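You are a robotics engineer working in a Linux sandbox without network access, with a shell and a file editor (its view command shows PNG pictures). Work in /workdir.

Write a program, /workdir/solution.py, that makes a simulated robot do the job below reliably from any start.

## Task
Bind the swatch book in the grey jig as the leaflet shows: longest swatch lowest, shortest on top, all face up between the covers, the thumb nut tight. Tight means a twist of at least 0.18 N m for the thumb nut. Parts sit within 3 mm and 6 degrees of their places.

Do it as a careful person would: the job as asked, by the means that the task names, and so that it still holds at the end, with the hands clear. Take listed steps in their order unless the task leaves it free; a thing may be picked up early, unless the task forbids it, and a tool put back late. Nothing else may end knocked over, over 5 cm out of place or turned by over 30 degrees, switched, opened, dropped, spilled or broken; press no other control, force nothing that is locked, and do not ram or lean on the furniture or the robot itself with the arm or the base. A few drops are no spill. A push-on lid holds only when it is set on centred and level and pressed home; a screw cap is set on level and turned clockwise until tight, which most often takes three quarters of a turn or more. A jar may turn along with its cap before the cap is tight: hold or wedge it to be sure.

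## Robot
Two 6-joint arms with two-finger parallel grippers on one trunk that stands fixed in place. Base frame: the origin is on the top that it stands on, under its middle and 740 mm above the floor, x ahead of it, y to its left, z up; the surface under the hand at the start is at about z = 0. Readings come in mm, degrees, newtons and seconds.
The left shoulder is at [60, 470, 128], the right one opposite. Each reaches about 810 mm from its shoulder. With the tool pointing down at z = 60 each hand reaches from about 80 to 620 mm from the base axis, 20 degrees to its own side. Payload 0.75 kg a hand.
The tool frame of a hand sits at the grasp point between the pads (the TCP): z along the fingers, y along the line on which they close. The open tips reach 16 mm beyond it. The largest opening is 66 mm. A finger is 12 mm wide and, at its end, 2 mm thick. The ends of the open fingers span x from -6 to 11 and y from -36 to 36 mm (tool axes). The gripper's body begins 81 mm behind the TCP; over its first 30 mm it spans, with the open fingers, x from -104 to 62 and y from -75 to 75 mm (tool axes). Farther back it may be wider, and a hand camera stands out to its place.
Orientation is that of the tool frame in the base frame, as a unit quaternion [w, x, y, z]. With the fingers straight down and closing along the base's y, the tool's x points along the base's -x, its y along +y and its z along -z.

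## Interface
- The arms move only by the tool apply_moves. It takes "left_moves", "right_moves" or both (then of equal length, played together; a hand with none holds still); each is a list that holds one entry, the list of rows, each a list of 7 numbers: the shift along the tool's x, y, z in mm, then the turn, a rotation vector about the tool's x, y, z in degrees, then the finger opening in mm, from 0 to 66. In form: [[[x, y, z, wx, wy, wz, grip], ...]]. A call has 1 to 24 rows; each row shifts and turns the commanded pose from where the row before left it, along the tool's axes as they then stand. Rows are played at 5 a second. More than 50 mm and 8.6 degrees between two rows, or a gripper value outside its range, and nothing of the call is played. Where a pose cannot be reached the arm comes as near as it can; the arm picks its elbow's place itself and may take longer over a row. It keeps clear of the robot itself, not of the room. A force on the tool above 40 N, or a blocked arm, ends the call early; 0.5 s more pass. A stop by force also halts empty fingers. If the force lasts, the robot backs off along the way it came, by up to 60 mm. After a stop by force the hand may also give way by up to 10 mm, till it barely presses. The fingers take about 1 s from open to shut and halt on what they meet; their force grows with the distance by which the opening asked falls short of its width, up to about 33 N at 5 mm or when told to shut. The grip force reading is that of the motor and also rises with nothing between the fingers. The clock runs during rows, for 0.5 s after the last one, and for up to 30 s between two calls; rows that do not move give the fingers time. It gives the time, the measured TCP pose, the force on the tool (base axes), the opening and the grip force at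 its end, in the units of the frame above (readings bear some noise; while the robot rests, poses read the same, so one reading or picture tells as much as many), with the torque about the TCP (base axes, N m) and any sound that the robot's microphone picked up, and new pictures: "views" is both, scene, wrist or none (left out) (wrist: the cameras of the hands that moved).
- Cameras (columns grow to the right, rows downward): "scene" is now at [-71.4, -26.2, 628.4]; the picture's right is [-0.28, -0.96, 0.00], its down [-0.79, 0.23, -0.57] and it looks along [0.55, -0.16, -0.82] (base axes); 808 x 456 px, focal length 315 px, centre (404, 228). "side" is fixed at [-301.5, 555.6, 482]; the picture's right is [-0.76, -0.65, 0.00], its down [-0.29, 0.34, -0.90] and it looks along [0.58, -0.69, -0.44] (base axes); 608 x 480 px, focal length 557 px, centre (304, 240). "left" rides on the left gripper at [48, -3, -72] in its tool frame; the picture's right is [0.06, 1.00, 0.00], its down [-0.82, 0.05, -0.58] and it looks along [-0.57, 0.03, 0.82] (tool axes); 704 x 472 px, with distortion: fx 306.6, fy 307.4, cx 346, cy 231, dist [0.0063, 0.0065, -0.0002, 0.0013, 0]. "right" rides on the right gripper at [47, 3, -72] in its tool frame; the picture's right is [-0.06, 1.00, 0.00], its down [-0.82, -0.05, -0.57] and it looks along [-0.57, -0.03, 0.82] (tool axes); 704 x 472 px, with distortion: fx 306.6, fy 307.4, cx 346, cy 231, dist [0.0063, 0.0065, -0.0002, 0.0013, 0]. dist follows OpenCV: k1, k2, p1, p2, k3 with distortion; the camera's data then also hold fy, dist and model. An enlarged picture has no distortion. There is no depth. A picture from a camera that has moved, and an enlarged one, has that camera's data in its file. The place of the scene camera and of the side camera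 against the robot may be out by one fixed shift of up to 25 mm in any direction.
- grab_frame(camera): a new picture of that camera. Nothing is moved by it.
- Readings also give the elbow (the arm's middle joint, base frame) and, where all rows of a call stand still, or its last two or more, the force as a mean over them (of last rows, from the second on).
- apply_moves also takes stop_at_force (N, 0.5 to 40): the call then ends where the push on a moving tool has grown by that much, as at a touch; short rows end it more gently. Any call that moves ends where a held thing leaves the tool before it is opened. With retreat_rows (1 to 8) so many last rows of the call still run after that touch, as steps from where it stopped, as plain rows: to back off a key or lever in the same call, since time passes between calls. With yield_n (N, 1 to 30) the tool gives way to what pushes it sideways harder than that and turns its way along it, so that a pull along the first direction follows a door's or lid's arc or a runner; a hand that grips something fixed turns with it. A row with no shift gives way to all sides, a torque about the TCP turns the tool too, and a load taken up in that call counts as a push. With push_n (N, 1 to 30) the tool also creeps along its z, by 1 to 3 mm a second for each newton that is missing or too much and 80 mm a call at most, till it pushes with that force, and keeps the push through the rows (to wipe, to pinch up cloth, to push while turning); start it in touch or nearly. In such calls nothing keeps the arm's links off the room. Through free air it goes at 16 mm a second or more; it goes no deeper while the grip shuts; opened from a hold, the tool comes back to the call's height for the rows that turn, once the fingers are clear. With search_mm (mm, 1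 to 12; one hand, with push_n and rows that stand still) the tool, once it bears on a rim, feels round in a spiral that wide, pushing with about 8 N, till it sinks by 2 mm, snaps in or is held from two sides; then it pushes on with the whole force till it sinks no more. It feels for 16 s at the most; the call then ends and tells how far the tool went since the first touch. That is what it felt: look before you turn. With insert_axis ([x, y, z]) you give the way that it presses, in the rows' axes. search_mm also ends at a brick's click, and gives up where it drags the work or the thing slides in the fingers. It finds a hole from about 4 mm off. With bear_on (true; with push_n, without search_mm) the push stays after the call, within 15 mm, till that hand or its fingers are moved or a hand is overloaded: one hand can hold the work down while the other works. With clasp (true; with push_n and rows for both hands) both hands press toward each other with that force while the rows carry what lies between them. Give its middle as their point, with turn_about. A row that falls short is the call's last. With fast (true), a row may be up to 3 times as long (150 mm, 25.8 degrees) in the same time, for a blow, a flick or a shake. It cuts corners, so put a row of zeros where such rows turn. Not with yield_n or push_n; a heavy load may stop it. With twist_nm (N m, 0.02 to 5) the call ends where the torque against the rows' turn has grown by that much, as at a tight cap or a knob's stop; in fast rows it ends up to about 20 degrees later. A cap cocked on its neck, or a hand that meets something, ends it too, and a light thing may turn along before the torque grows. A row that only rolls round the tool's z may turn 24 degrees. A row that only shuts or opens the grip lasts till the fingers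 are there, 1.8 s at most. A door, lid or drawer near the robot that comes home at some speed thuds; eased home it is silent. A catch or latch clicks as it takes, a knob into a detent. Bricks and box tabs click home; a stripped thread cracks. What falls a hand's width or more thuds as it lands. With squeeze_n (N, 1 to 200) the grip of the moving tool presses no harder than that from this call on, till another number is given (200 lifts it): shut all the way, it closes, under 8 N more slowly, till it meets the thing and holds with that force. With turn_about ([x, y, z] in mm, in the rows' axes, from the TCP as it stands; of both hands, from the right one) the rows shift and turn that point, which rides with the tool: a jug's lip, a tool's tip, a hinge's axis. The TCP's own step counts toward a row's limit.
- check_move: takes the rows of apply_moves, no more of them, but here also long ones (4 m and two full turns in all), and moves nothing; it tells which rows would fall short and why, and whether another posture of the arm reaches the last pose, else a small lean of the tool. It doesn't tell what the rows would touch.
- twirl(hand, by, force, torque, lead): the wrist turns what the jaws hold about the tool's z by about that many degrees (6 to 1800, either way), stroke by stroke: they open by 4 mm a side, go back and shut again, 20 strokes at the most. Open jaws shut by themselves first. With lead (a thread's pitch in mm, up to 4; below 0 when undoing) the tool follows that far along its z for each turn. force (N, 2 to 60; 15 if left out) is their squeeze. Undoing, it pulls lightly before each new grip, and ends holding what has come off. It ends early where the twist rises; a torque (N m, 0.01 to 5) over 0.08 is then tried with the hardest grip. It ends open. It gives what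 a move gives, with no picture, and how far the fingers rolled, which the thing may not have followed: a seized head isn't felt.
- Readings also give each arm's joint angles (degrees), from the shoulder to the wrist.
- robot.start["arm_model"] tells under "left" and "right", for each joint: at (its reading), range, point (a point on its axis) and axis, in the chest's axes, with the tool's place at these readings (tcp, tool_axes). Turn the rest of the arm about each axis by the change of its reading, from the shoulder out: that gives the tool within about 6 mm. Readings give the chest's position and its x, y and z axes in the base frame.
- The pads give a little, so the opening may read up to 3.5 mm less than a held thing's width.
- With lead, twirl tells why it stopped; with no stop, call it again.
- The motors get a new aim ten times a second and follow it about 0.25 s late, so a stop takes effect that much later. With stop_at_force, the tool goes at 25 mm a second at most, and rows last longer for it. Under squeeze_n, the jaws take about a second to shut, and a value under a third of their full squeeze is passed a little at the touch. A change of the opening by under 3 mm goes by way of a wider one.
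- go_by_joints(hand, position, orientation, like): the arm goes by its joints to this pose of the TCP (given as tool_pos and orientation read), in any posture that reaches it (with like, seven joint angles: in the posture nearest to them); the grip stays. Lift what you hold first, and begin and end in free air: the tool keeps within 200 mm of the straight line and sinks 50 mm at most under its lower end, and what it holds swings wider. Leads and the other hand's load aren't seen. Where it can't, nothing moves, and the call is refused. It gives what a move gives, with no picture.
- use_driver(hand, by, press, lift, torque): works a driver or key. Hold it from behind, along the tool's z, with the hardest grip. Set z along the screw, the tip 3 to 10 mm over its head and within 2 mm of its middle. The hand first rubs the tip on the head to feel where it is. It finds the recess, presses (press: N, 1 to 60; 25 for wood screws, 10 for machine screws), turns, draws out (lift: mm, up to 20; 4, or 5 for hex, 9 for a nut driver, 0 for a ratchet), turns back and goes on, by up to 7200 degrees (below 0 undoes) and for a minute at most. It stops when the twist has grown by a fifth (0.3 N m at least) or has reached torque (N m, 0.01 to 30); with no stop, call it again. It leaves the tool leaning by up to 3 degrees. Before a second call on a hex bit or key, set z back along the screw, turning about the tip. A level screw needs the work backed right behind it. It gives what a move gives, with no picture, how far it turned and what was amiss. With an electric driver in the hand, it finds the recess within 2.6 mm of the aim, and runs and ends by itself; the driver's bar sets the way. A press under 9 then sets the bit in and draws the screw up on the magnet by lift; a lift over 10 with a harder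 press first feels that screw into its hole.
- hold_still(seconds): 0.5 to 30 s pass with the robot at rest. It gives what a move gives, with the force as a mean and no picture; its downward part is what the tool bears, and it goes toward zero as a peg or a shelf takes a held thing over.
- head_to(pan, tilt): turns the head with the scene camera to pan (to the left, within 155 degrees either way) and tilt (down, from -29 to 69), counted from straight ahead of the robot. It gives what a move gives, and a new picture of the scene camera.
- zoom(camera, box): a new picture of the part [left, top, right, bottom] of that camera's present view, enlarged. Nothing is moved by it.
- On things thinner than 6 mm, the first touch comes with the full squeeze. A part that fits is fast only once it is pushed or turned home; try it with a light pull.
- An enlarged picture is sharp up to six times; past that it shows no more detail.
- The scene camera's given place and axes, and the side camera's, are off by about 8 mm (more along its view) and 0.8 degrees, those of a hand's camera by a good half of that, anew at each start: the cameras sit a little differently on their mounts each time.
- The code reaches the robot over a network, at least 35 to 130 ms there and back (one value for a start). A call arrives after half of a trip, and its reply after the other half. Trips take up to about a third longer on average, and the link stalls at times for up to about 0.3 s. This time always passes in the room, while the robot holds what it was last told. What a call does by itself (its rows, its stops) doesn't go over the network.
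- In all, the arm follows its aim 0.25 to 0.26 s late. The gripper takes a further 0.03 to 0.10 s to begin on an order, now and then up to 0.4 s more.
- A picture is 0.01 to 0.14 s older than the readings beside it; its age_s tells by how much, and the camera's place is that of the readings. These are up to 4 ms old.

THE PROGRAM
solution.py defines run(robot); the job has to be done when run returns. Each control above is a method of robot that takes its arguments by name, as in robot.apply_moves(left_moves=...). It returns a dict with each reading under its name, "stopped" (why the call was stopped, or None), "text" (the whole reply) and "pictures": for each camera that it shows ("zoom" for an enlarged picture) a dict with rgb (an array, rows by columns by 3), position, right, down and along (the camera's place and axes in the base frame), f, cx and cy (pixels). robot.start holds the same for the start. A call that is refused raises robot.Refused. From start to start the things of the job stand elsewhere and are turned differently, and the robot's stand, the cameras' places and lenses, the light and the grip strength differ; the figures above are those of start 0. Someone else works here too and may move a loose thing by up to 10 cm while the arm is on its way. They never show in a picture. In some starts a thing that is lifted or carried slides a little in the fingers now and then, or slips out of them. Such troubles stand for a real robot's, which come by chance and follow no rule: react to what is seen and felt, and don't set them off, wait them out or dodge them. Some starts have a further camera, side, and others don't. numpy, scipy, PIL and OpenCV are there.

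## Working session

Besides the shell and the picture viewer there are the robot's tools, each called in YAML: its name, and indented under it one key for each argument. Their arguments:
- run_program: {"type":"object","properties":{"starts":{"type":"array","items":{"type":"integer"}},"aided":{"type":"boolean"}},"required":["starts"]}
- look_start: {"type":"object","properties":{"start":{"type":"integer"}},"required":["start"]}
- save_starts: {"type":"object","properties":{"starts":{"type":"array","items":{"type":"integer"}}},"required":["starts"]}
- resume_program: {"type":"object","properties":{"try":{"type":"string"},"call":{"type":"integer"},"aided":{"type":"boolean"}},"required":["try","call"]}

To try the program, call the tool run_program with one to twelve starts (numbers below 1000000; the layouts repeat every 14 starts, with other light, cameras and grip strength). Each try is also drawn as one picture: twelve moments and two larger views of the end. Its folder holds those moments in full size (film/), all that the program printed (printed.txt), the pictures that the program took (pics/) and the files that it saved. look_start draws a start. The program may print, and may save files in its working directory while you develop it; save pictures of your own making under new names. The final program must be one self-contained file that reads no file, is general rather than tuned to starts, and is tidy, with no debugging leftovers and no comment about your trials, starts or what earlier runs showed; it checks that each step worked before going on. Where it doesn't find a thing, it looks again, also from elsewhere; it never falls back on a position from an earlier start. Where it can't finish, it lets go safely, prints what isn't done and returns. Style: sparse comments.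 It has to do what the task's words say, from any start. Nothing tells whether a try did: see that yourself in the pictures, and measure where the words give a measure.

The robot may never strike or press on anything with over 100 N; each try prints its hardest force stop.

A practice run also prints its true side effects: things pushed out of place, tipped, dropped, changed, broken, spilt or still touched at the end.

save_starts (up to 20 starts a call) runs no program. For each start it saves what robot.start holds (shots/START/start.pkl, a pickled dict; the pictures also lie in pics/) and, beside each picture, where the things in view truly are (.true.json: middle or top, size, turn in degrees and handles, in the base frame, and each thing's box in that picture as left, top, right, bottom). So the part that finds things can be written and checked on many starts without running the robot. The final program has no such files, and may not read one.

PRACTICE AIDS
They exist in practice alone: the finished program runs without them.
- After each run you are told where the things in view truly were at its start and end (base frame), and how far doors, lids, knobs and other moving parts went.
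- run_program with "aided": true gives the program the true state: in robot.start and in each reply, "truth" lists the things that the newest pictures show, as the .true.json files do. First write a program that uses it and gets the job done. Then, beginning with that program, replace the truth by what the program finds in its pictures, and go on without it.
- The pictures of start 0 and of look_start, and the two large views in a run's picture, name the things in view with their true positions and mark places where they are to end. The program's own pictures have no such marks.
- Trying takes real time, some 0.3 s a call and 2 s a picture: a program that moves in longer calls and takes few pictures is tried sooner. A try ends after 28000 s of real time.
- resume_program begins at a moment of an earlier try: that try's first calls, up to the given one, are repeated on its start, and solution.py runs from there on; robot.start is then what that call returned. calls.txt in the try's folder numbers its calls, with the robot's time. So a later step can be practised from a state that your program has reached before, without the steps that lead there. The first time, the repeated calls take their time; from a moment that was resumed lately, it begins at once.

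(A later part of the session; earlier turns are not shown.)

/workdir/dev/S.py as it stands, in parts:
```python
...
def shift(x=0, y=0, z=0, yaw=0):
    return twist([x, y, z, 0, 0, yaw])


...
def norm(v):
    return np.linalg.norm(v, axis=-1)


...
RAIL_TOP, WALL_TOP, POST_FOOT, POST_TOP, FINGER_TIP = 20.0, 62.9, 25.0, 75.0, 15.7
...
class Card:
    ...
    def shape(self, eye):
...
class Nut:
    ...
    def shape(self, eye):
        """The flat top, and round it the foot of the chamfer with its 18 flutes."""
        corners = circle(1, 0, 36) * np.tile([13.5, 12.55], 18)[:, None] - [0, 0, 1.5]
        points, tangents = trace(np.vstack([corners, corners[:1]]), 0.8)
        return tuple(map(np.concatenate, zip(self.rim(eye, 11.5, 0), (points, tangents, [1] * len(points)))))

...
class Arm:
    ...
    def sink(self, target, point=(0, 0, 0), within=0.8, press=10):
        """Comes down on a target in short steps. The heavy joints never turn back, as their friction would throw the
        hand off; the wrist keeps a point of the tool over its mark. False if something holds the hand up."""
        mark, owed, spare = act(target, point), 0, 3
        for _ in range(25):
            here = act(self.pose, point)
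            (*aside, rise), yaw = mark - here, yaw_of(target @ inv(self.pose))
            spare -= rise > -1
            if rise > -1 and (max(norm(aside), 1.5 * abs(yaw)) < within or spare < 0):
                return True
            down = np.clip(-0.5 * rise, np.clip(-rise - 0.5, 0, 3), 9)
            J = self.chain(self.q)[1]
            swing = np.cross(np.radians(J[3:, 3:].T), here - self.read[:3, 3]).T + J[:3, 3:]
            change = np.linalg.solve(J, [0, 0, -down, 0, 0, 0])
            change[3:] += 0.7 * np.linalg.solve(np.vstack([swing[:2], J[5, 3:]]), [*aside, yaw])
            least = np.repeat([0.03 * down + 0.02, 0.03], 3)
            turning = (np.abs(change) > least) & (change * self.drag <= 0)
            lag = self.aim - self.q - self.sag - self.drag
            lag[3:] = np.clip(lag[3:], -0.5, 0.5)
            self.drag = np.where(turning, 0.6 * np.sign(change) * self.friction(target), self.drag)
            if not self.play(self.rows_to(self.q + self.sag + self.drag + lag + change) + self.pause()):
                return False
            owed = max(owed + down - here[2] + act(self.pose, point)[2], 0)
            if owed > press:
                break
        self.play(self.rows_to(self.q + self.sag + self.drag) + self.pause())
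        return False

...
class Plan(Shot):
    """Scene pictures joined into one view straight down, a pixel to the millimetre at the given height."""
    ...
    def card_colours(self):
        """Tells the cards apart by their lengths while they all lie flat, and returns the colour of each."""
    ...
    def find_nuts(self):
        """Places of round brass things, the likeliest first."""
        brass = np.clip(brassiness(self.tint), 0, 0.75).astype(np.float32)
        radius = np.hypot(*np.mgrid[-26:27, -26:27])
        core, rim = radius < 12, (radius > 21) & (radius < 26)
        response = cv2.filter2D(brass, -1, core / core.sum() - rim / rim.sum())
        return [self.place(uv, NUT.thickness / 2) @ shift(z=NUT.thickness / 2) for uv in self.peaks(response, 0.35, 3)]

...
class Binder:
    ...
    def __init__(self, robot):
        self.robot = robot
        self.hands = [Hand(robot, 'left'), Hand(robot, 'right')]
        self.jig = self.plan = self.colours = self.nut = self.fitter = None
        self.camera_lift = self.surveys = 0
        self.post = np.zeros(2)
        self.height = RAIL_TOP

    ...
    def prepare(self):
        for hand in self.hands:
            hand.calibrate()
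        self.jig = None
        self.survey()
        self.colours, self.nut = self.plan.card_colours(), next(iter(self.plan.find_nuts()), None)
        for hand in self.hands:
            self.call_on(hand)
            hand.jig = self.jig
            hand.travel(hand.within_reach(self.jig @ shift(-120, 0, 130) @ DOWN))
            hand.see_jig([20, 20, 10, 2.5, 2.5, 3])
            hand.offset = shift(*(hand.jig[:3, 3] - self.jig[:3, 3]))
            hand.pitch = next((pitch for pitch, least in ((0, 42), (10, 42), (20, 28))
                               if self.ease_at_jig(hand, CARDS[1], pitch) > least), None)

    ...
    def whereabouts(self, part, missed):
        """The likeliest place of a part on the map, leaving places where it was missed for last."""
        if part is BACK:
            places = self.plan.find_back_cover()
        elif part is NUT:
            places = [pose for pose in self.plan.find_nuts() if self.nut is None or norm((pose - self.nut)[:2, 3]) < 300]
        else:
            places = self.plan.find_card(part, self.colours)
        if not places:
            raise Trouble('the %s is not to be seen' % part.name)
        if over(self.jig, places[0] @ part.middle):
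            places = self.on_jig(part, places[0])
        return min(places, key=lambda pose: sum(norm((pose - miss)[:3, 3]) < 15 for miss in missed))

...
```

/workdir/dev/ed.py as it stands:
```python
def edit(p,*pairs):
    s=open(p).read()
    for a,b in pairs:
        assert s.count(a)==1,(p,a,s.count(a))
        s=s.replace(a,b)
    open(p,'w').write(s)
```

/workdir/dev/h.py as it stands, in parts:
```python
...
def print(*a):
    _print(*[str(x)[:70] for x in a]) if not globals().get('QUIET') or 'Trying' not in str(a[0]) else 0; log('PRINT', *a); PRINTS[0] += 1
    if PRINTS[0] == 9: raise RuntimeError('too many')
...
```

View /workdir/pics/m.png

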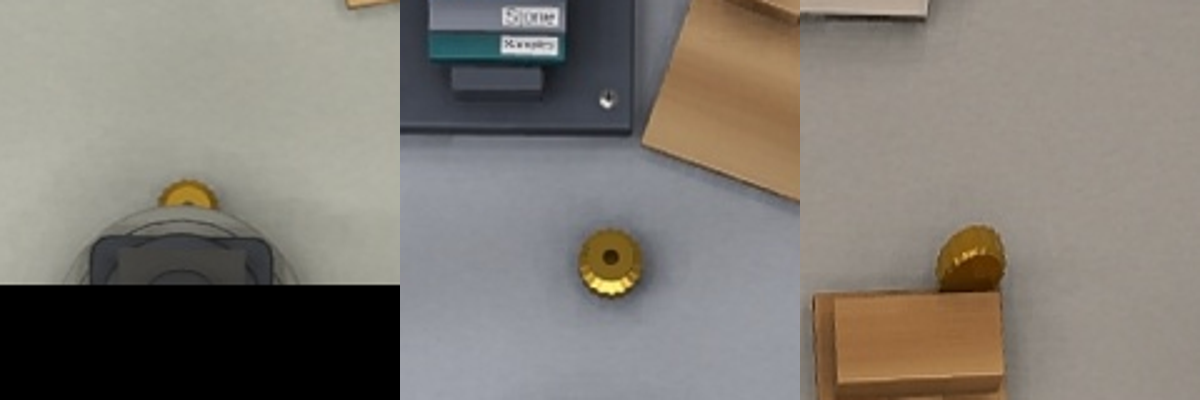

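```bash
cd /workdir/dev; n=$(grep -n "STOPPED.*force" ../runs/050_start5/log.txt | head -1 | cut -d: -f1); sed -n $((n-14)),$((n+8))p ../runs/050_start5/log.txt | cut -c1-260; echo; grep -n "DROP 176" ../runs/050_start5/log.txt; grep -h "STOPPED" ../runs/050_*/log.txt | grep -v "torque\|held thing" | cut -c1-160 | sort | uniq -c
```

```text
whereabouts ['176 mm swatch'] call 268 t 492
   PLACE [ -76.3 -259.8   20.     0.     0.    11.6]
way_for ['176 mm swatch'] call 268 t 492
   way right (0, -70) False
  #112 look_for/match 176 mm swatch [ 306.5 -311.8   11.5    2.7   -2.4    9.2] d [ 3.4 -4.5 -6.   2.4 -2.7 -2.8] sup [0.98, 0.5, 0.0, 0.79]
  #113 look_for/match 176 mm swatch [ 303.1 -312.3   15.6    5.2   -2.5    9.3] d [ 0.  -4.3 -1.9  4.9 -3.  -2.7] sup [0.98, 0.61, 0.75, 0.75]
  #114 fetch/look_for 176 mm swatch [ 304.  -312.3   14.2    4.1   -3.6    9.3] d [ 0.9 -4.5 -3.3  3.7 -4.  -2.7] sup [0.98, 0.61, 0.88, 0.71]
seize ['right', '176 mm swatch'] call 272 t 502
  #115 corrected/match 176 mm swatch [ 300.9 -310.4    9.8    1.6    2.1   10.1] d [1.2 8.5 3.7 1.8 2.  0.9] sup [0.97, 0.22, 0.54]
  #116 corrected/match 176 mm swatch [ 302.1 -309.9    9.2    0.1    2.4   10.2] d [2.5 8.8 3.2 0.3 2.4 1. ] sup [0.99, 0.11, 0.46]
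  #117 seize/corrected 176 mm swatch [ 300.9 -310.4    9.8    1.6    2.1   10.1] d [1.2 8.5 3.7 1.8 2.  0.9] sup [0.99, 0.22, 0.54]
  #118 corrected/match 176 mm swatch [ 297.9 -312.4   12.1   13.9    3.4    9.8] d [-2.   7.   6.1 14.1  2.2  0.7] sup [0.97, 1.0, 1.0]
    sink seize/come_down True -0.7,0.2,6.5 -0.8,-0.1,3.2 0.2,0.3,1.1 0.4,0.0,-0.4 rot [ 0.3 -0.3  0.1] F [1.6, -0.2, 1.4] elbow 155
  #119 corrected/match 176 mm swatch [ 295.3 -314.3    9.7   14.     3.9    9.6] d [-2.8 -2.  -2.1  0.2  0.4 -0.3] sup [0.98, 1.0, 0.0, 1.0]
  STOPPED apply_moves stopped in row 2 (right hand): the force on the tool passed its limit at 40 N (the readings are from after the stop); the commanded pose is now the measured one
    sink seize/come_down False 3.8,-0.6,10.8 2.2,-1.5,6.6 0.1,-0.3,3.7 -0.0,0.8,2.3 0.2,0.9,2.2 0.2,0.8,2.0 0.3,1.1,2.3 rot [ 0.9  0.2 -0.1] F [-1.7, -2.1, 11.2] elbow 156
    sink seize/come_down True 0.5,1.2,2.4 0.9,0.6,0.8 rot [0.9 0.2 0. ] F [-0.1, -1.5, 9.4] elbow 156
set_aside ['right'] call 289 t 525
  #120 see_held/match 176 mm swatch [ 295.  -311.5   84.6   13.2    4.2   10.9] d [ 2.2  2.1 -0.7 -0.6  0.1  0.7] sup [0.98, 0.89, 1.0]
  CHECK right hand would fall short: row 2 (row 2: the arm would meet the robot's body; short by 22.0 mm and 0.0 degrees; no clear posture reaches the last po
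  CHECK right hand would fall short: row 2 (row 2: the arm would meet the robot's body; short by 14.0 mm and 0.0 degrees; no clear posture reaches the last po
  CHECK right hand would fall short: row 2 (row 2: the arm would meet the robot's body; short by 22.0 mm and 0.0 degrees; no clear posture reaches the last po
    sink fetch/set_aside True 1.9,-0.9,14.3 0.3,-0.5,6.4 0.1,-1.4,1.6 0.4,-0.3,0.9 rot [-0.5  0.3  0.3] F [0.7, -1.9, 2.7] elbow 62

95:DROP 176 mm swatch in lift at [ -80.5 -262.4   75.7   -0.     0.8    8.2] call 143
      1   STOPPED apply_moves stopped in row 2 (right hand): the force on the tool changed by as much as was asked; the commanded pose now lies on the row's line, as fa
      1   STOPPED apply_moves stopped in row 2 (right hand): the force on the tool passed its limit at 40 N (the readings are from after the stop); the commanded pose i
      1   STOPPED apply_moves stopped in row 6 (left hand): it sank and bears again, or is held from two sides; the commanded pose is now the measured one
```

```bash
cd /workdir/dev; python3 - <<'E'
from ed import edit
edit('src/d_arm.py',("            if owed > press:\n","            if owed > press or self.reply[self.name + '_wrist_force'][2] > 22:\n"))
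edit('src/g_job.py',("self.jig = self.plan = self.colours = self.nut = self.fitter = None","self.jig = self.plan = self.colours = self.fitter = None"),
("self.colours, self.nut = self.plan.card_colours(), next(iter(self.plan.find_nuts()), None)","self.colours = self.plan.card_colours()"),
("if self.nut is None or norm((pose - self.nut)[:2, 3]) < 300]","if norm((pose - self.jig)[:2, 3]) < 470]"))
E
grep -h "  sink " ../runs/050_*/log.txt ../runs/038_*/log.txt | grep -o "\(True\|False\).* F \[.*\]" | sed 's/ .* F \[/ /; s/[],]//g' | awk '{k=int($4/4)*4; c[$1" "k]++} END{for(i in c) print i, c[i]}' | sort -k1,1 -k2,2n | tr '\n' ';'
cat > t58.py <<'E'
import pickle,glob,json,numpy as np
from S import *
import sys
for f in sorted(glob.glob('/workdir/runs/050_*/plan01.jpg')):
    im=cv2.imread(f)[...,::-1].astype(np.float32)
    p=Plan.__new__(Plan); p.level=RAIL_TOP; p.rgb=im; p.clear=np.ones(im.shape[:2],np.uint8); p.pose=shift(-71,0,628); p.f=np.array([608.,608])
    p.table=np.median(im.reshape(-1,3),0); p.tint=cv2.GaussianBlur(im/p.table,(0,0),1)
    print(f.split('/')[-2],[tuple(np.round(T[:2,3]).astype(int).tolist()) for T in p.find_nuts()])
E
python3 build.py h.py; python3 t58.py; echo 'QUIET=True' > q.py; python3 build.py h.py
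```

```text
False 0 74;False 4 64;False 8 21;True 0 1518;True 4 66;True 8 13;True 12 2;True 16 1;050_start0 [(420, -398), (263, 577), (331, 504)]
050_start11 [(473, -143), (320, 674), (209, -363)]
050_start12 [(410, -377), (249, 566), (319, 497)]
050_start2 [(440, -206), (353, 665), (358, -330)]
050_start5 [(436, -365), (243, 608), (315, 541)]
050_start6 [(455, -246), (308, 653), (371, -331)]
050_start8 [(432, -368), (259, 562), (366, 542)]
050_start9 [(493, -231), (328, 652), (240, -351)]
```

run_program:
  starts: [308,309,310,311,312,313,314,315,316,317,318,319]
  aided: true

```text
start 308: the program ran to its end; ended at 1033 s after 992 calls; force stops 0; side effects: none; picture: runs/051_start308/film.png
truly, at the start (base frame, mm): back cover middle [427.0, 163.0, 43.0], turned 20.0 degrees; grey swatch middle [246.0, -333.0, 18.0], turned -70.0 degrees; blue swatch middle [192.0, 181.0, 18.0], turned -65.0 degrees; green swatch middle [270.0, 30.0, 18.0], turned -65.0 degrees; yellow swatch middle [320.0, -488.0, 18.0], turned -70.0 degrees; orange swatch middle [172.0, 266.0, 18.0], turned -65.0 degrees; pink swatch middle [246.0, -243.0, 18.0], turned -70.0 degrees; purple swatch middle [308.0, -401.0, 18.0], turned -70.0 degrees; white swatch middle [261.0, 120.0, 18.0], turned -65.0 degrees; front cover middle [468.0, -219.0, 19.0], turned -153.0 degrees; thumb nut middle [431.0, -394.0, 8.0], turned -93.0 degrees; card rest middle [210.0, 143.0, 8.0], turned -65.0 degrees; card rest middle [427.0, 163.0, 8.0], turned 20.0 degrees; card rest middle [260.0, -373.0, 8.0], turned -70.0 degrees; leaflet middle [631.0, -7.0, 133.0], turned -90.0 degrees; card rest middle [468.0, -219.0, 8.0], turned -153.0 degrees
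truly, at the end (base frame, mm): back cover middle [299.0, -100.0, 47.0], turned -90.0 degrees; grey swatch middle [303.0, -100.0, 27.0], turned -90.0 degrees; blue swatch middle [310.0, -100.0, 31.0], turned -90.0 degrees; green swatch middle [316.0, -100.0, 35.0], turned -90.0 degrees; yellow swatch middle [321.0, -101.0, 40.0], turned -90.0 degrees; orange swatch middle [327.0, -100.0, 44.0], turned -90.0 degrees; pink swatch middle [334.0, -100.0, 48.0], turned -89.0 degrees; purple swatch middle [339.0, -101.0, 52.0], turned -89.0 degrees; white swatch middle [346.0, -100.0, 56.0], turned -90.0 degrees; front cover middle [353.0, -100.0, 61.0], turned -90.0 degrees; thumb nut middle [376.0, -100.0, 71.0], turned -58.0 degrees; card rest middle [260.0, -374.0, 8.0], turned -70.0 degrees; rolled sock middle [322.0, 435.0, 22.0], turned -23.0 degrees; rolled sock middle [250.0, 435.0, 22.0], turned -90.0 degrees; rolled sock middle [394.0, 435.0, 22.0], turned 44.0 degrees; rolled face cloth middle [322.0, 510.0, 29.0], turned 178.0 degrees
The swatch book is bound.

start 309: the program ran to its end; ended at 1003 s after 648 calls; force stops 0; side effects: none; picture: runs/051_start309/film.png
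truly, at the start (base frame, mm): back cover middle [456.0, 215.0, 43.0], turned -25.0 degrees; grey swatch middle [255.0, -198.0, 18.0], turned -108.0 degrees; blue swatch middle [237.0, 327.0, 18.0], turned -101.0 degrees; green swatch middle [211.0, 158.0, 18.0], turned -101.0 degrees; yellow swatch middle [219.0, -365.0, 18.0], turned -108.0 degrees; orange swatch middle [270.0, 407.0, 18.0], turned -101.0 degrees; pink swatch middle [310.0, -126.0, 18.0], turned -108.0 degrees; purple swatch middle [262.0, -290.0, 18.0], turned -108.0 degrees; white swatch middle [257.0, 236.0, 18.0], turned -101.0 degrees; front cover middle [435.0, -200.0, 19.0], turned 167.0 degrees; thumb nut middle [501.0, -196.0, 8.0], turned -80.0 degrees; card rest middle [456.0, 215.0, 8.0], turned -25.0 degrees; card rest middle [229.0, 285.0, 8.0], turned -101.0 degrees; card rest middle [435.0, -200.0, 8.0], turned 167.0 degrees; card rest middle [241.0, -238.0, 8.0], turned -108.0 degrees; leaflet middle [644.0, -35.0, 133.0], turned -90.0 degrees
truly, at the end (base frame, mm): back cover middle [298.0, -1.0, 47.0], turned -90.0 degrees; grey swatch middle [303.0, -1.0, 27.0], turned -90.0 degrees; blue swatch middle [309.0, 0.0, 31.0], turned -90.0 degrees; green swatch middle [315.0, 0.0, 35.0], turned -90.0 degrees; yellow swatch middle [321.0, 0.0, 40.0], turned -90.0 degrees; orange swatch middle [327.0, 0.0, 44.0], turned -90.0 degrees; pink swatch middle [333.0, -1.0, 48.0], turned -89.0 degrees; purple swatch middle [338.0, -1.0, 52.0], turned -88.0 degrees; white swatch middle [345.0, -1.0, 56.0], turned -88.0 degrees; front cover middle [351.0, -1.0, 61.0], turned -89.0 degrees; thumb nut middle [375.0, 0.0, 71.0], turned -41.0 degrees; card rest middle [229.0, 285.0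, 8.0], turned -101.0 degrees; card rest middle [241.0, -238.0, 8.0], turned -108.0 degrees; rolled sock middle [322.0, 535.0, 22.0], turned -23.0 degrees; card rest middle [434.0, -201.0, 8.0], turned 167.0 degrees; rolled sock middle [250.0, 535.0, 22.0], turned -90.0 degrees
The swatch book is bound.

start 310: the program ran to its end; ended at 993 s after 675 calls; force stops 0; side effects: none; picture: runs/051_start310/film.png
truly, at the start (base frame, mm): back cover middle [488.0, 282.0, 38.0], turned 1.0 degrees; grey swatch middle [227.0, -164.0, 18.0], turned -78.0 degrees; blue swatch middle [277.0, 330.0, 18.0], turned -110.0 degrees; green swatch middle [224.0, 169.0, 18.0], turned -110.0 degrees; yellow swatch middle [279.0, -327.0, 18.0], turned -78.0 degrees; orange swatch middle [323.0, 404.0, 18.0], turned -110.0 degrees; pink swatch middle [240.0, -75.0, 18.0], turned -78.0 degrees; purple swatch middle [280.0, -240.0, 18.0], turned -78.0 degrees; white swatch middle [282.0, 238.0, 18.0], turned -110.0 degrees; front cover middle [428.0, -61.0, 19.0], turned -171.0 degrees; thumb nut middle [426.0, -209.0, 8.0], turned -13.0 degrees; card rest middle [428.0, -61.0, 8.0], turned -171.0 degrees; card rest middle [236.0, -206.0, 8.0], turned -78.0 degrees; card rest middle [262.0, 291.0, 8.0], turned -110.0 degrees; card rest middle [454.0, 269.0, 8.0], turned -1.0 degrees; leaflet middle [620.0, 162.0, 133.0], turned -91.0 degrees
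truly, at the end (base frame, mm): back cover middle [299.0, 50.0, 47.0], turned -91.0 degrees; grey swatch middle [303.0, 50.0, 27.0], turned -91.0 degrees; blue swatch middle [310.0, 50.0, 31.0], turned -91.0 degrees; green swatch middle [315.0, 50.0, 35.0], turned -90.0 degrees; yellow swatch middle [321.0, 50.0, 40.0], turned -91.0 degrees; orange swatch middle [327.0, 50.0, 44.0], turned -91.0 degrees; pink swatch middle [333.0, 50.0, 48.0], turned -91.0 degrees; purple swatch middle [339.0, 50.0, 52.0], turned -91.0 degrees; white swatch middle [345.0, 50.0, 56.0], turned -91.0 degrees; front cover middle [352.0, 50.0, 61.0], turned -91.0 degrees; thumb nut middle [376.0, 50.0, 71.0], turned 147.0 degrees; card rest middle [262.0, 291.0, 8.0], turned -110.0 degrees; card rest middle [236.0, -206.0, 8.0], turned -78.0 degrees; card rest middle [454.0, 269.0, 8.0], turned -1.0 degrees; rolled sock middle [322.0, 585.0, 22.0], turned -23.0 degrees; rolled sock middle [250.0, 585.0, 22.0], turned -90.0 degrees
Trying again: the thumb nut is not where it was
The swatch book is bound.

start 311: the program ran to its end; ended at 926 s after 597 calls; force stops 0; side effects: none; picture: runs/051_start311/film.png
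truly, at the start (base frame, mm): back cover middle [453.0, 165.0, 43.0], turned 0.0 degrees; grey swatch middle [289.0, -230.0, 18.0], turned -96.0 degrees; blue swatch middle [255.0, 295.0, 18.0], turned -75.0 degrees; green swatch middle [305.0, 132.0, 18.0], turned -75.0 degrees; yellow swatch middle [288.0, -401.0, 18.0], turned -96.0 degrees; orange swatch middle [251.0, 382.0, 18.0], turned -75.0 degrees; pink swatch middle [328.0, -149.0, 18.0], turned -96.0 degrees; purple swatch middle [316.0, -318.0, 18.0], turned -96.0 degrees; white swatch middle [312.0, 222.0, 18.0], turned -75.0 degrees; front cover middle [444.0, -172.0, 19.0], turned -163.0 degrees; thumb nut middle [484.0, -252.0, 8.0], turned 87.0 degrees; card rest middle [285.0, -272.0, 8.0], turned -96.0 degrees; card rest middle [444.0, -172.0, 8.0], turned -163.0 degrees; card rest middle [453.0, 165.0, 8.0], turned 0.0 degrees; card rest middle [266.0, 254.0, 8.0], turned -75.0 degrees; leaflet middle [629.0, 49.0, 133.0], turned -84.0 degrees
truly, at the end (base frame, mm): back cover middle [298.0, 0.0, 47.0], turned -91.0 degrees; grey swatch middle [302.0, 0.0, 27.0], turned -90.0 degrees; blue swatch middle [309.0, 0.0, 31.0], turned -90.0 degrees; green swatch middle [314.0, 0.0, 35.0], turned -90.0 degrees; yellow swatch middle [321.0, 0.0, 40.0], turned -90.0 degrees; orange swatch middle [326.0, 0.0, 44.0], turned -90.0 degrees; pink swatch middle [332.0, 0.0, 48.0], turned -89.0 degrees; purple swatch middle [338.0, -1.0, 52.0], turned -89.0 degrees; white swatch middle [345.0, -1.0, 56.0], turned -88.0 degrees; front cover middle [352.0, -1.0, 61.0], turned -88.0 degrees; thumb nut middle [375.0, 0.0, 71.0], turned 120.0 degrees; card rest middle [285.0, -272.0, 8.0], turned -96.0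 degrees; card rest middle [266.0, 254.0, 8.0], turned -75.0 degrees; rolled sock middle [322.0, 535.0, 22.0], turned -23.0 degrees; rolled sock middle [250.0, 535.0, 22.0], turned -90.0 degrees; rolled sock middle [394.0, 535.0, 22.0], turned 44.0 degrees
Trying again: the book does not show in the jig
The swatch book is bound.

start 312: the program ran to its end; ended at 963 s after 631 calls; force stops 0; side effects: none; picture: runs/051_start312/film.png
truly, at the start (base frame, mm): back cover middle [409.0, 121.0, 43.0], turned 4.0 degrees; grey swatch middle [244.0, -279.0, 18.0], turned -93.0 degrees; blue swatch middle [206.0, 235.0, 18.0], turned -67.0 degrees; green swatch middle [276.0, 80.0, 18.0], turned -67.0 degrees; yellow swatch middle [255.0, -450.0, 18.0], turned -93.0 degrees; orange swatch middle [190.0, 320.0, 18.0], turned -67.0 degrees; pink swatch middle [278.0, -195.0, 18.0], turned -93.0 degrees; purple swatch middle [276.0, -365.0, 18.0], turned -93.0 degrees; white swatch middle [271.0, 170.0, 18.0], turned -67.0 degrees; front cover middle [453.0, -240.0, 19.0], turned -170.0 degrees; thumb nut middle [468.0, -334.0, 8.0], turned -98.0 degrees; card rest middle [409.0, 121.0, 8.0], turned 4.0 degrees; card rest middle [453.0, -240.0, 8.0], turned -170.0 degrees; card rest middle [242.0, -321.0, 8.0], turned -93.0 degrees; card rest middle [222.0, 196.0, 8.0], turned -67.0 degrees; leaflet middle [640.0, 11.0, 133.0], turned -89.0 degrees
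truly, at the end (base frame, mm): back cover middle [298.0, -50.0, 47.0], turned -90.0 degrees; grey swatch middle [303.0, -50.0, 27.0], turned -90.0 degrees; blue swatch middle [309.0, -50.0, 31.0], turned -90.0 degrees; green swatch middle [315.0, -49.0, 35.0], turned -90.0 degrees; yellow swatch middle [321.0, -49.0, 40.0], turned -90.0 degrees; orange swatch middle [327.0, -50.0, 44.0], turned -90.0 degrees; pink swatch middle [333.0, -50.0, 48.0], turned -89.0 degrees; purple swatch middle [340.0, -50.0, 52.0], turned -89.0 degrees; white swatch middle [345.0, -50.0, 56.0], turned -89.0 degrees; front cover middle [352.0, -51.0, 61.0], turned -87.0 degrees; thumb nut middle [375.0, -50.0, 71.0], turned -60.0 degrees; card rest middle [242.0, -321.0, 8.0], turned -93.0 degrees; rolled sock middle [322.0, 485.0, 22.0], turned -23.0 degrees; rolled sock middle [250.0, 485.0, 22.0], turned -90.0 degrees; card rest middle [222.0, 196.0, 8.0], turned -67.0 degrees; rolled sock middle [394.0, 485.0, 22.0], turned 44.0 degrees
The swatch book is bound.

start 313: the program ran to its end; ended at 989 s after 644 calls; force stops 0; side effects: none; picture: runs/051_start313/film.png
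truly, at the start (base frame, mm): back cover middle [450.0, 98.0, 43.0], turned 3.0 degrees; grey swatch middle [231.0, -291.0, 18.0], turned -81.0 degrees; blue swatch middle [283.0, 261.0, 18.0], turned -102.0 degrees; green swatch middle [254.0, 93.0, 18.0], turned -102.0 degrees; yellow swatch middle [276.0, -456.0, 18.0], turned -81.0 degrees; orange swatch middle [317.0, 340.0, 18.0], turned -102.0 degrees; pink swatch middle [247.0, -203.0, 18.0], turned -81.0 degrees; purple swatch middle [280.0, -369.0, 18.0], turned -81.0 degrees; white swatch middle [301.0, 170.0, 18.0], turned -102.0 degrees; front cover middle [433.0, -193.0, 19.0], turned 144.0 degrees; thumb nut middle [424.0, -359.0, 8.0], turned -99.0 degrees; card rest middle [450.0, 98.0, 8.0], turned 3.0 degrees; card rest middle [274.0, 219.0, 8.0], turned -102.0 degrees; card rest middle [433.0, -193.0, 8.0], turned 144.0 degrees; card rest middle [238.0, -333.0, 8.0], turned -81.0 degrees; leaflet middle [609.0, -66.0, 133.0], turned -89.0 degrees
truly, at the end (base frame, mm): back cover middle [299.0, -49.0, 47.0], turned -90.0 degrees; grey swatch middle [303.0, -49.0, 27.0], turned -90.0 degrees; blue swatch middle [309.0, -49.0, 31.0], turned -90.0 degrees; green swatch middle [315.0, -49.0, 35.0], turned -90.0 degrees; yellow swatch middle [322.0, -49.0, 40.0], turned -91.0 degrees; orange swatch middle [327.0, -49.0, 44.0], turned -91.0 degrees; pink swatch middle [333.0, -49.0, 48.0], turned -91.0 degrees; purple swatch middle [339.0, -50.0, 52.0], turned -90.0 degrees; white swatch middle [345.0, -50.0, 56.0], turned -90.0 degrees; front cover middle [352.0, -50.0, 61.0], turned -88.0 degrees; thumb nut middle [376.0, -49.0, 71.0], turned -65.0 degrees; card rest middle [238.0, -333.0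, 8.0], turned -81.0 degrees; card rest middle [274.0, 219.0, 8.0], turned -102.0 degrees; rolled sock middle [322.0, 485.0, 22.0], turned -23.0 degrees; rolled sock middle [250.0, 485.0, 22.0], turned -90.0 degrees; rolled sock middle [394.0, 485.0, 22.0], turned 44.0 degrees
The swatch book is bound.

start 314: the program ran to its end; ended at 1122 s after 985 calls; force stops 0; side effects: none; picture: runs/051_start314/film.png
truly, at the start (base frame, mm): back cover middle [384.0, 255.0, 43.0], turned -3.0 degrees; grey swatch middle [241.0, -181.0, 18.0], turned -70.0 degrees; blue swatch middle [253.0, 342.0, 18.0], turned -90.0 degrees; green swatch middle [258.0, 172.0, 18.0], turned -90.0 degrees; yellow swatch middle [317.0, -334.0, 18.0], turned -70.0 degrees; orange swatch middle [271.0, 427.0, 18.0], turned -90.0 degrees; pink swatch middle [239.0, -91.0, 18.0], turned -70.0 degrees; purple swatch middle [304.0, -248.0, 18.0], turned -70.0 degrees; white swatch middle [288.0, 257.0, 18.0], turned -90.0 degrees; front cover middle [461.0, -59.0, 19.0], turned -172.0 degrees; thumb nut middle [467.0, -248.0, 8.0], turned -80.0 degrees; card rest middle [461.0, -59.0, 8.0], turned -172.0 degrees; card rest middle [384.0, 255.0, 8.0], turned -3.0 degrees; card rest middle [253.0, 299.0, 8.0], turned -90.0 degrees; card rest middle [255.0, -220.0, 8.0], turned -70.0 degrees; leaflet middle [636.0, 107.0, 133.0], turned -96.0 degrees
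truly, at the end (base frame, mm): back cover middle [298.0, 50.0, 47.0], turned -91.0 degrees; grey swatch middle [303.0, 50.0, 27.0], turned -91.0 degrees; blue swatch middle [309.0, 50.0, 31.0], turned -91.0 degrees; green swatch middle [316.0, 50.0, 35.0], turned -91.0 degrees; yellow swatch middle [321.0, 50.0, 40.0], turned -91.0 degrees; orange swatch middle [327.0, 50.0, 44.0], turned -91.0 degrees; pink swatch middle [333.0, 49.0, 48.0], turned -90.0 degrees; purple swatch middle [339.0, 49.0, 52.0], turned -89.0 degrees; white swatch middle [346.0, 49.0, 56.0], turned -89.0 degrees; front cover middle [352.0, 49.0, 61.0], turned -89.0 degrees; thumb nut middle [375.0, 49.0, 71.0], turned 78.0 degrees; card rest middle [253.0, 299.0, 8.0], turned -90.0 degrees; card rest middle [384.0, 256.0, 8.0], turned -3.0 degrees; card rest middle [255.0, -220.0, 8.0], turned -70.0 degrees; rolled sock middle [322.0, 585.0, 22.0], turned -23.0 degrees; rolled sock middle [250.0, 585.0, 22.0], turned -90.0 degrees
The swatch book is bound.

start 315: the program ran to its end; ended at 900 s after 604 calls; force stops 0; side effects: none; picture: runs/051_start315/film.png
truly, at the start (base frame, mm): back cover middle [357.0, 229.0, 43.0], turned -2.0 degrees; grey swatch middle [244.0, -258.0, 18.0], turned -87.0 degrees; blue swatch middle [211.0, 238.0, 18.0], turned -87.0 degrees; green swatch middle [227.0, 68.0, 18.0], turned -87.0 degrees; yellow swatch middle [272.0, -426.0, 18.0], turned -87.0 degrees; orange swatch middle [224.0, 324.0, 18.0], turned -87.0 degrees; pink swatch middle [268.0, -171.0, 18.0], turned -87.0 degrees; purple swatch middle [285.0, -340.0, 18.0], turned -87.0 degrees; white swatch middle [252.0, 155.0, 18.0], turned -87.0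 degrees; front cover middle [397.0, -188.0, 19.0], turned 168.0 degrees; thumb nut middle [393.0, -349.0, 8.0], turned -85.0 degrees; card rest middle [397.0, -188.0, 8.0], turned 168.0 degrees; card rest middle [246.0, -300.0, 8.0], turned -87.0 degrees; leaflet middle [567.0, 27.0, 133.0], turned -95.0 degrees; card rest middle [357.0, 229.0, 8.0], turned -2.0 degrees; card rest middle [213.0, 195.0, 8.0], turned -87.0 degrees
truly, at the end (base frame, mm): back cover middle [249.0, -50.0, 47.0], turned -90.0 degrees; grey swatch middle [253.0, -50.0, 27.0], turned -90.0 degrees; blue swatch middle [259.0, -50.0, 31.0], turned -90.0 degrees; green swatch middle [266.0, -49.0, 35.0], turned -90.0 degrees; yellow swatch middle [272.0, -50.0, 40.0], turned -90.0 degrees; orange swatch middle [278.0, -50.0, 44.0], turned -90.0 degrees; pink swatch middle [283.0, -50.0, 48.0], turned -89.0 degrees; purple swatch middle [289.0, -50.0, 52.0], turned -89.0 degrees; white swatch middle [295.0, -49.0, 56.0], turned -90.0 degrees; front cover middle [302.0, -49.0, 61.0], turned -90.0 degrees; thumb nut middle [326.0, -50.0, 71.0], turned -63.0 degrees; card rest middle [246.0, -300.0, 8.0], turned -87.0 degrees; card rest middle [357.0, 229.0, 8.0], turned -2.0 degrees; rolled sock middle [272.0, 485.0, 22.0], turned -23.0 degrees; rolled sock middle [344.0, 485.0, 22.0], turned 44.0 degrees; card rest middle [213.0, 195.0, 8.0], turned -87.0 degrees
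The swatch book is bound.

start 316: the program ran to its end; ended at 1019 s after 718 calls; force stops 0; side effects: none; picture: runs/051_start316/film.png
truly, at the start (base frame, mm): back cover middle [425.0, 150.0, 43.0], turned 11.0 degrees; grey swatch middle [271.0, -327.0, 18.0], turned -83.0 degrees; blue swatch middle [269.0, 221.0, 18.0], turned -97.0 degrees; green swatch middle [255.0, 51.0, 18.0], turned -97.0 degrees; yellow swatch middle [309.0, -494.0, 18.0], turned -83.0 degrees; orange swatch middle [297.0, 303.0, 18.0], turned -97.0 degrees; pink swatch middle [291.0, -239.0, 18.0], turned -83.0 degrees; purple swatch middle [317.0, -407.0, 18.0], turned -83.0 degrees; white swatch middle [295.0, 132.0, 18.0], turned -97.0 degrees; front cover middle [429.0, -233.0, 19.0], turned -175.0 degrees; thumb nut middle [421.0, -360.0, 8.0], turned 74.0 degrees; card rest middle [425.0, 150.0, 8.0], turned 11.0 degrees; card rest middle [264.0, 178.0, 8.0], turned -97.0 degrees; card rest middle [429.0, -233.0, 8.0], turned -175.0 degrees; card rest middle [276.0, -369.0, 8.0], turned -83.0 degrees; leaflet middle [620.0, -132.0, 133.0], turned -94.0 degrees
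truly, at the end (base frame, mm): back cover middle [298.0, -100.0, 47.0], turned -90.0 degrees; grey swatch middle [304.0, -100.0, 27.0], turned -90.0 degrees; blue swatch middle [310.0, -99.0, 31.0], turned -90.0 degrees; green swatch middle [314.0, -100.0, 35.0], turned -90.0 degrees; yellow swatch middle [322.0, -100.0, 40.0], turned -90.0 degrees; orange swatch middle [327.0, -100.0, 44.0], turned -90.0 degrees; pink swatch middle [332.0, -100.0, 48.0], turned -90.0 degrees; purple swatch middle [339.0, -99.0, 52.0], turned -90.0 degrees; white swatch middle [346.0, -99.0, 56.0], turned -90.0 degrees; front cover middle [352.0, -99.0, 61.0], turned -90.0 degrees; thumb nut middle [375.0, -100.0, 71.0], turned 116.0 degrees; card rest middle [276.0, -369.0, 8.0], turned -83.0 degrees; rolled sock middle [322.0, 435.0, 22.0], turned -23.0 degrees; rolled sock middle [250.0, 435.0, 22.0], turned -90.0 degrees; rolled sock middle [394.0, 435.0, 22.0], turned 44.0 degrees; rolled face cloth middle [322.0, 510.0, 29.0], turned 178.0 degrees
The swatch book is bound.

start 317: the program ran to its end; ended at 1044 s after 2200 calls; force stops 0; side effects: swatch nut is still touched; picture: runs/051_start317/film.png
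truly, at the start (base frame, mm): back cover middle [466.0, 265.0, 43.0], turned 3.0 degrees; grey swatch middle [228.0, -143.0, 18.0], turned -109.0 degrees; blue swatch middle [319.0, 344.0, 18.0], turned -91.0 degrees; green swatch middle [323.0, 174.0, 18.0], turned -91.0 degrees; yellow swatch middle [189.0, -310.0, 18.0], turned -109.0 degrees; orange swatch middle [339.0, 429.0, 18.0], turned -91.0 degrees; pink swatch middle [284.0, -72.0, 18.0], turned -109.0 degrees; purple swatch middle [234.0, -235.0, 18.0], turned -109.0 degrees; white swatch middle [354.0, 259.0, 18.0], turned -91.0 degrees; front cover middle [450.0, -6.0, 19.0], turned -168.0 degrees; thumb nut middle [497.0, -225.0, 8.0], turned -66.0 degrees; card rest middle [319.0, 302.0, 8.0], turned -91.0 degrees; card rest middle [214.0, -183.0, 8.0], turned -109.0 degrees; card rest middle [466.0, 265.0, 8.0], turned 3.0 degrees; card rest middle [450.0, -6.0, 8.0], turned -168.0 degrees; leaflet middle [654.0, 35.0, 133.0], turned -93.0 degrees
truly, at the end (base frame, mm): back cover middle [299.0, 50.0, 47.0], turned -90.0 degrees; grey swatch middle [303.0, 50.0, 27.0], turned -90.0 degrees; blue swatch middle [310.0, 50.0, 31.0], turned -90.0 degrees; green swatch middle [315.0, 49.0, 35.0], turned -90.0 degrees; yellow swatch middle [321.0, 49.0, 39.0], turned -90.0 degrees; orange swatch middle [328.0, 50.0, 43.0], turned -91.0 degrees; pink swatch middle [333.0, 50.0, 48.0], turned -90.0 degrees; purple swatch middle [339.0, 49.0, 52.0], turned -89.0 degrees; white swatch middle [345.0, 49.0, 56.0], turned -88.0 degrees; front cover middle [352.0, 49.0, 61.0], turned -88.0 degrees; thumb nut middle [497.0, -225.0, 101.0], turned -65.0 degrees; card rest middle [450.0, -6.0, 8.0],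 turned -168.0 degrees; card rest middle [319.0, 302.0, 8.0], turned -91.0 degrees; card rest middle [214.0, -183.0, 8.0], turned -109.0 degrees; leaflet middle [654.0, 35.0, 133.0], turned -93.0 degrees; card rest middle [465.0, 265.0, 8.0], turned 3.0 degrees
^^^^^^^^^^^^^^^^^^^^^^
  File "solution.py", line 1490, in wrapped

start 318: the program ran to its end; ended at 1665 s after 1186 calls; force stops 0; side effects: none; picture: runs/051_start318/film.png
truly, at the start (base frame, mm): back cover middle [458.0, 149.0, 43.0], turned 2.0 degrees; grey swatch middle [254.0, -276.0, 18.0], turned -78.0 degrees; blue swatch middle [209.0, 259.0, 18.0], turned -72.0 degrees; green swatch middle [268.0, 99.0, 18.0], turned -72.0 degrees; yellow swatch middle [306.0, -439.0, 18.0], turned -78.0 degrees; orange swatch middle [199.0, 345.0, 18.0], turned -72.0 degrees; pink swatch middle [266.0, -187.0, 18.0], turned -78.0 degrees; purple swatch middle [306.0, -352.0, 18.0], turned -78.0 degrees; white swatch middle [270.0, 189.0, 18.0], turned -72.0 degrees; front cover middle [488.0, -241.0, 19.0], turned -162.0 degrees; thumb nut middle [432.0, -360.0, 8.0], turned -32.0 degrees; card rest middle [458.0, 149.0, 8.0], turned 2.0 degrees; card rest middle [222.0, 218.0, 8.0], turned -72.0 degrees; card rest middle [263.0, -318.0, 8.0], turned -78.0 degrees; leaflet middle [632.0, 58.0, 133.0], turned -98.0 degrees; card rest middle [488.0, -241.0, 8.0], turned -162.0 degrees
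truly, at the end (base frame, mm): back cover middle [299.0, -50.0, 47.0], turned -90.0 degrees; grey swatch middle [303.0, -50.0, 27.0], turned -90.0 degrees; blue swatch middle [309.0, -50.0, 31.0], turned -90.0 degrees; green swatch middle [315.0, -50.0, 35.0], turned -90.0 degrees; yellow swatch middle [322.0, -50.0, 40.0], turned -90.0 degrees; orange swatch middle [327.0, -50.0, 44.0], turned -90.0 degrees; pink swatch middle [333.0, -49.0, 48.0], turned -90.0 degrees; purple swatch middle [339.0, -50.0, 52.0], turned -90.0 degrees; white swatch middle [346.0, -49.0, 56.0], turned -90.0 degrees; front cover middle [353.0, -50.0, 61.0], turned -90.0 degrees; thumb nut middle [376.0, -50.0, 71.0], turned 9.0 degrees; card rest middle [263.0, -318.0, 8.0], turned -78.0 degrees; rolled sock middle [322.0, 485.0, 22.0], turned -23.0 degrees; card rest middle [222.0, 218.0, 8.0], turned -72.0 degrees; rolled sock middle [250.0, 485.0, 22.0], turned -90.0 degrees; rolled sock middle [394.0, 485.0, 22.0], turned 44.0 degrees
Trying again: the left hand met something: stopped in row 11 (left hand): the held t
Trying again: the 152 mm swatch does not go in
Trying again: the left hand cannot reach there
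Trying again: the 128 mm swatch does not go in
The swatch book is bound.

start 319: the program ran to its end; ended at 1020 s after 945 calls; force stops 0; side effects: none; picture: runs/051_start319/film.png
truly, at the start (base frame, mm): back cover middle [398.0, 329.0, 43.0], turned 9.0 degrees; grey swatch middle [202.0, -171.0, 18.0], turned -111.0 degrees; blue swatch middle [234.0, 317.0, 18.0], turned -101.0 degrees; green swatch middle [206.0, 149.0, 18.0], turned -101.0 degrees; yellow swatch middle [158.0, -336.0, 18.0], turned -111.0 degrees; orange swatch middle [268.0, 396.0, 18.0], turned -101.0 degrees; pink swatch middle [260.0, -102.0, 18.0], turned -111.0 degrees; purple swatch middle [205.0, -263.0, 18.0], turned -111.0 degrees; white swatch middle [253.0, 226.0, 18.0], turned -101.0 degrees; front cover middle [401.0, -138.0, 19.0], turned -177.0 degrees; thumb nut middle [473.0, -154.0, 8.0], turned 167.0 degrees; card rest middle [398.0, 329.0, 8.0], turned 9.0 degrees; card rest middle [401.0, -138.0, 8.0], turned -177.0 degrees; card rest middle [226.0, 275.0, 8.0], turned -101.0 degrees; card rest middle [186.0, -211.0, 8.0], turned -111.0 degrees; leaflet middle [641.0, 63.0, 133.0], turned -91.0 degrees
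truly, at the end (base frame, mm): back cover middle [298.0, 50.0, 47.0], turned -90.0 degrees; grey swatch middle [302.0, 50.0, 27.0], turned -91.0 degrees; blue swatch middle [309.0, 49.0, 31.0], turned -90.0 degrees; green swatch middle [315.0, 50.0, 35.0], turned -90.0 degrees; yellow swatch middle [320.0, 49.0, 40.0], turned -90.0 degrees; orange swatch middle [327.0, 49.0, 44.0], turned -90.0 degrees; pink swatch middle [332.0, 50.0, 48.0], turned -91.0 degrees; purple swatch middle [338.0, 50.0, 52.0], turned -90.0 degrees; white swatch middle [344.0, 49.0, 56.0], turned -90.0 degrees; front cover middle [351.0, 50.0, 61.0], turned -91.0 degrees; thumb nut middle [375.0, 50.0, 71.0], turned -78.0 degrees; card rest middle [226.0, 275.0, 8.0], turned -101.0 degrees; card rest middle [398.0, 329.0, 8.0], turned 9.0 degrees; card rest middle [186.0, -211.0, 8.0], turned -111.0 degrees; card rest middle [401.0, -138.0, 8.0], turned -177.0 degrees; rolled sock middle [322.0, 585.0, 22.0], turned -23.0 degrees
The swatch book is bound.
```

```bash
cd /workdir/dev; for s in 308 314 317 319; do echo "== $s checks: $(grep -c check_move ../runs/051_start$s/calls.txt)"; grep "SPOT" ../runs/051_start$s/log.txt; grep "CHECK" ../runs/051_start$s/log.txt | sed 's/[0-9.]* mm.*//' | sort | uniq -c | sort -rn | head -3; done; tail -22 ../runs/051_start317/log.txt | cut -c1-150 | grep -v "^    \|CHECK" ; grep CHECK ../runs/051_start317/log.txt | tail -2
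```

```text
== 308 checks: 345
   SPOT [128.5 -28.7   5.    0.    0.   80. ]
   SPOT [126.5 -39.5   4.    0.    0.   80. ]
   SPOT [ 115.  -123.5    4.     0.     0.   -90. ]
      2   CHECK left hand would fall short: row 1, 2 (row 1: joint 6 at its end (1 is at the shoulder); short by 
      1   CHECK left hand would fall short: row 2 (row 2: the arm would meet the robot's body; short by 
== 314 checks: 340
   SPOT [ 468.5 -165.     5.     0.     0.     0. ]
   SPOT [100. -30.  15.   0.   0.  10.]
      5   CHECK left hand would fall short: row 2 (row 2: the arm would meet the robot's body; short by 
== 317 checks: 1666
   SPOT [ 468.  -142.1    5.     0.     0.   -70. ]
== 319 checks: 314
   SPOT [ 492.2 -312.2    4.     0.     0.   -30. ]
   SPOT [115.   0.  15.   0.   0. -80.]
      6   CHECK left hand would fall short: row 2 (row 2: the arm would meet the robot's body; short by 
      5   CHECK right hand would fall short: row 2 (row 2: the arm would meet the robot's body; short by 
  File "solution.py", line 1126, in set_aside
  File "solution.py", line 1117, in reaches
  File "solution.py", line 567, in meets_itself
  File "solution.py", line 1490, in wrapped
RuntimeError: too long

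PRINT ^^^^^^^^^^^^^^^^^^^^^^
  File "solution.py", line 1490, in wrapped
RuntimeError: too long

END real 1406 calls 2201
```

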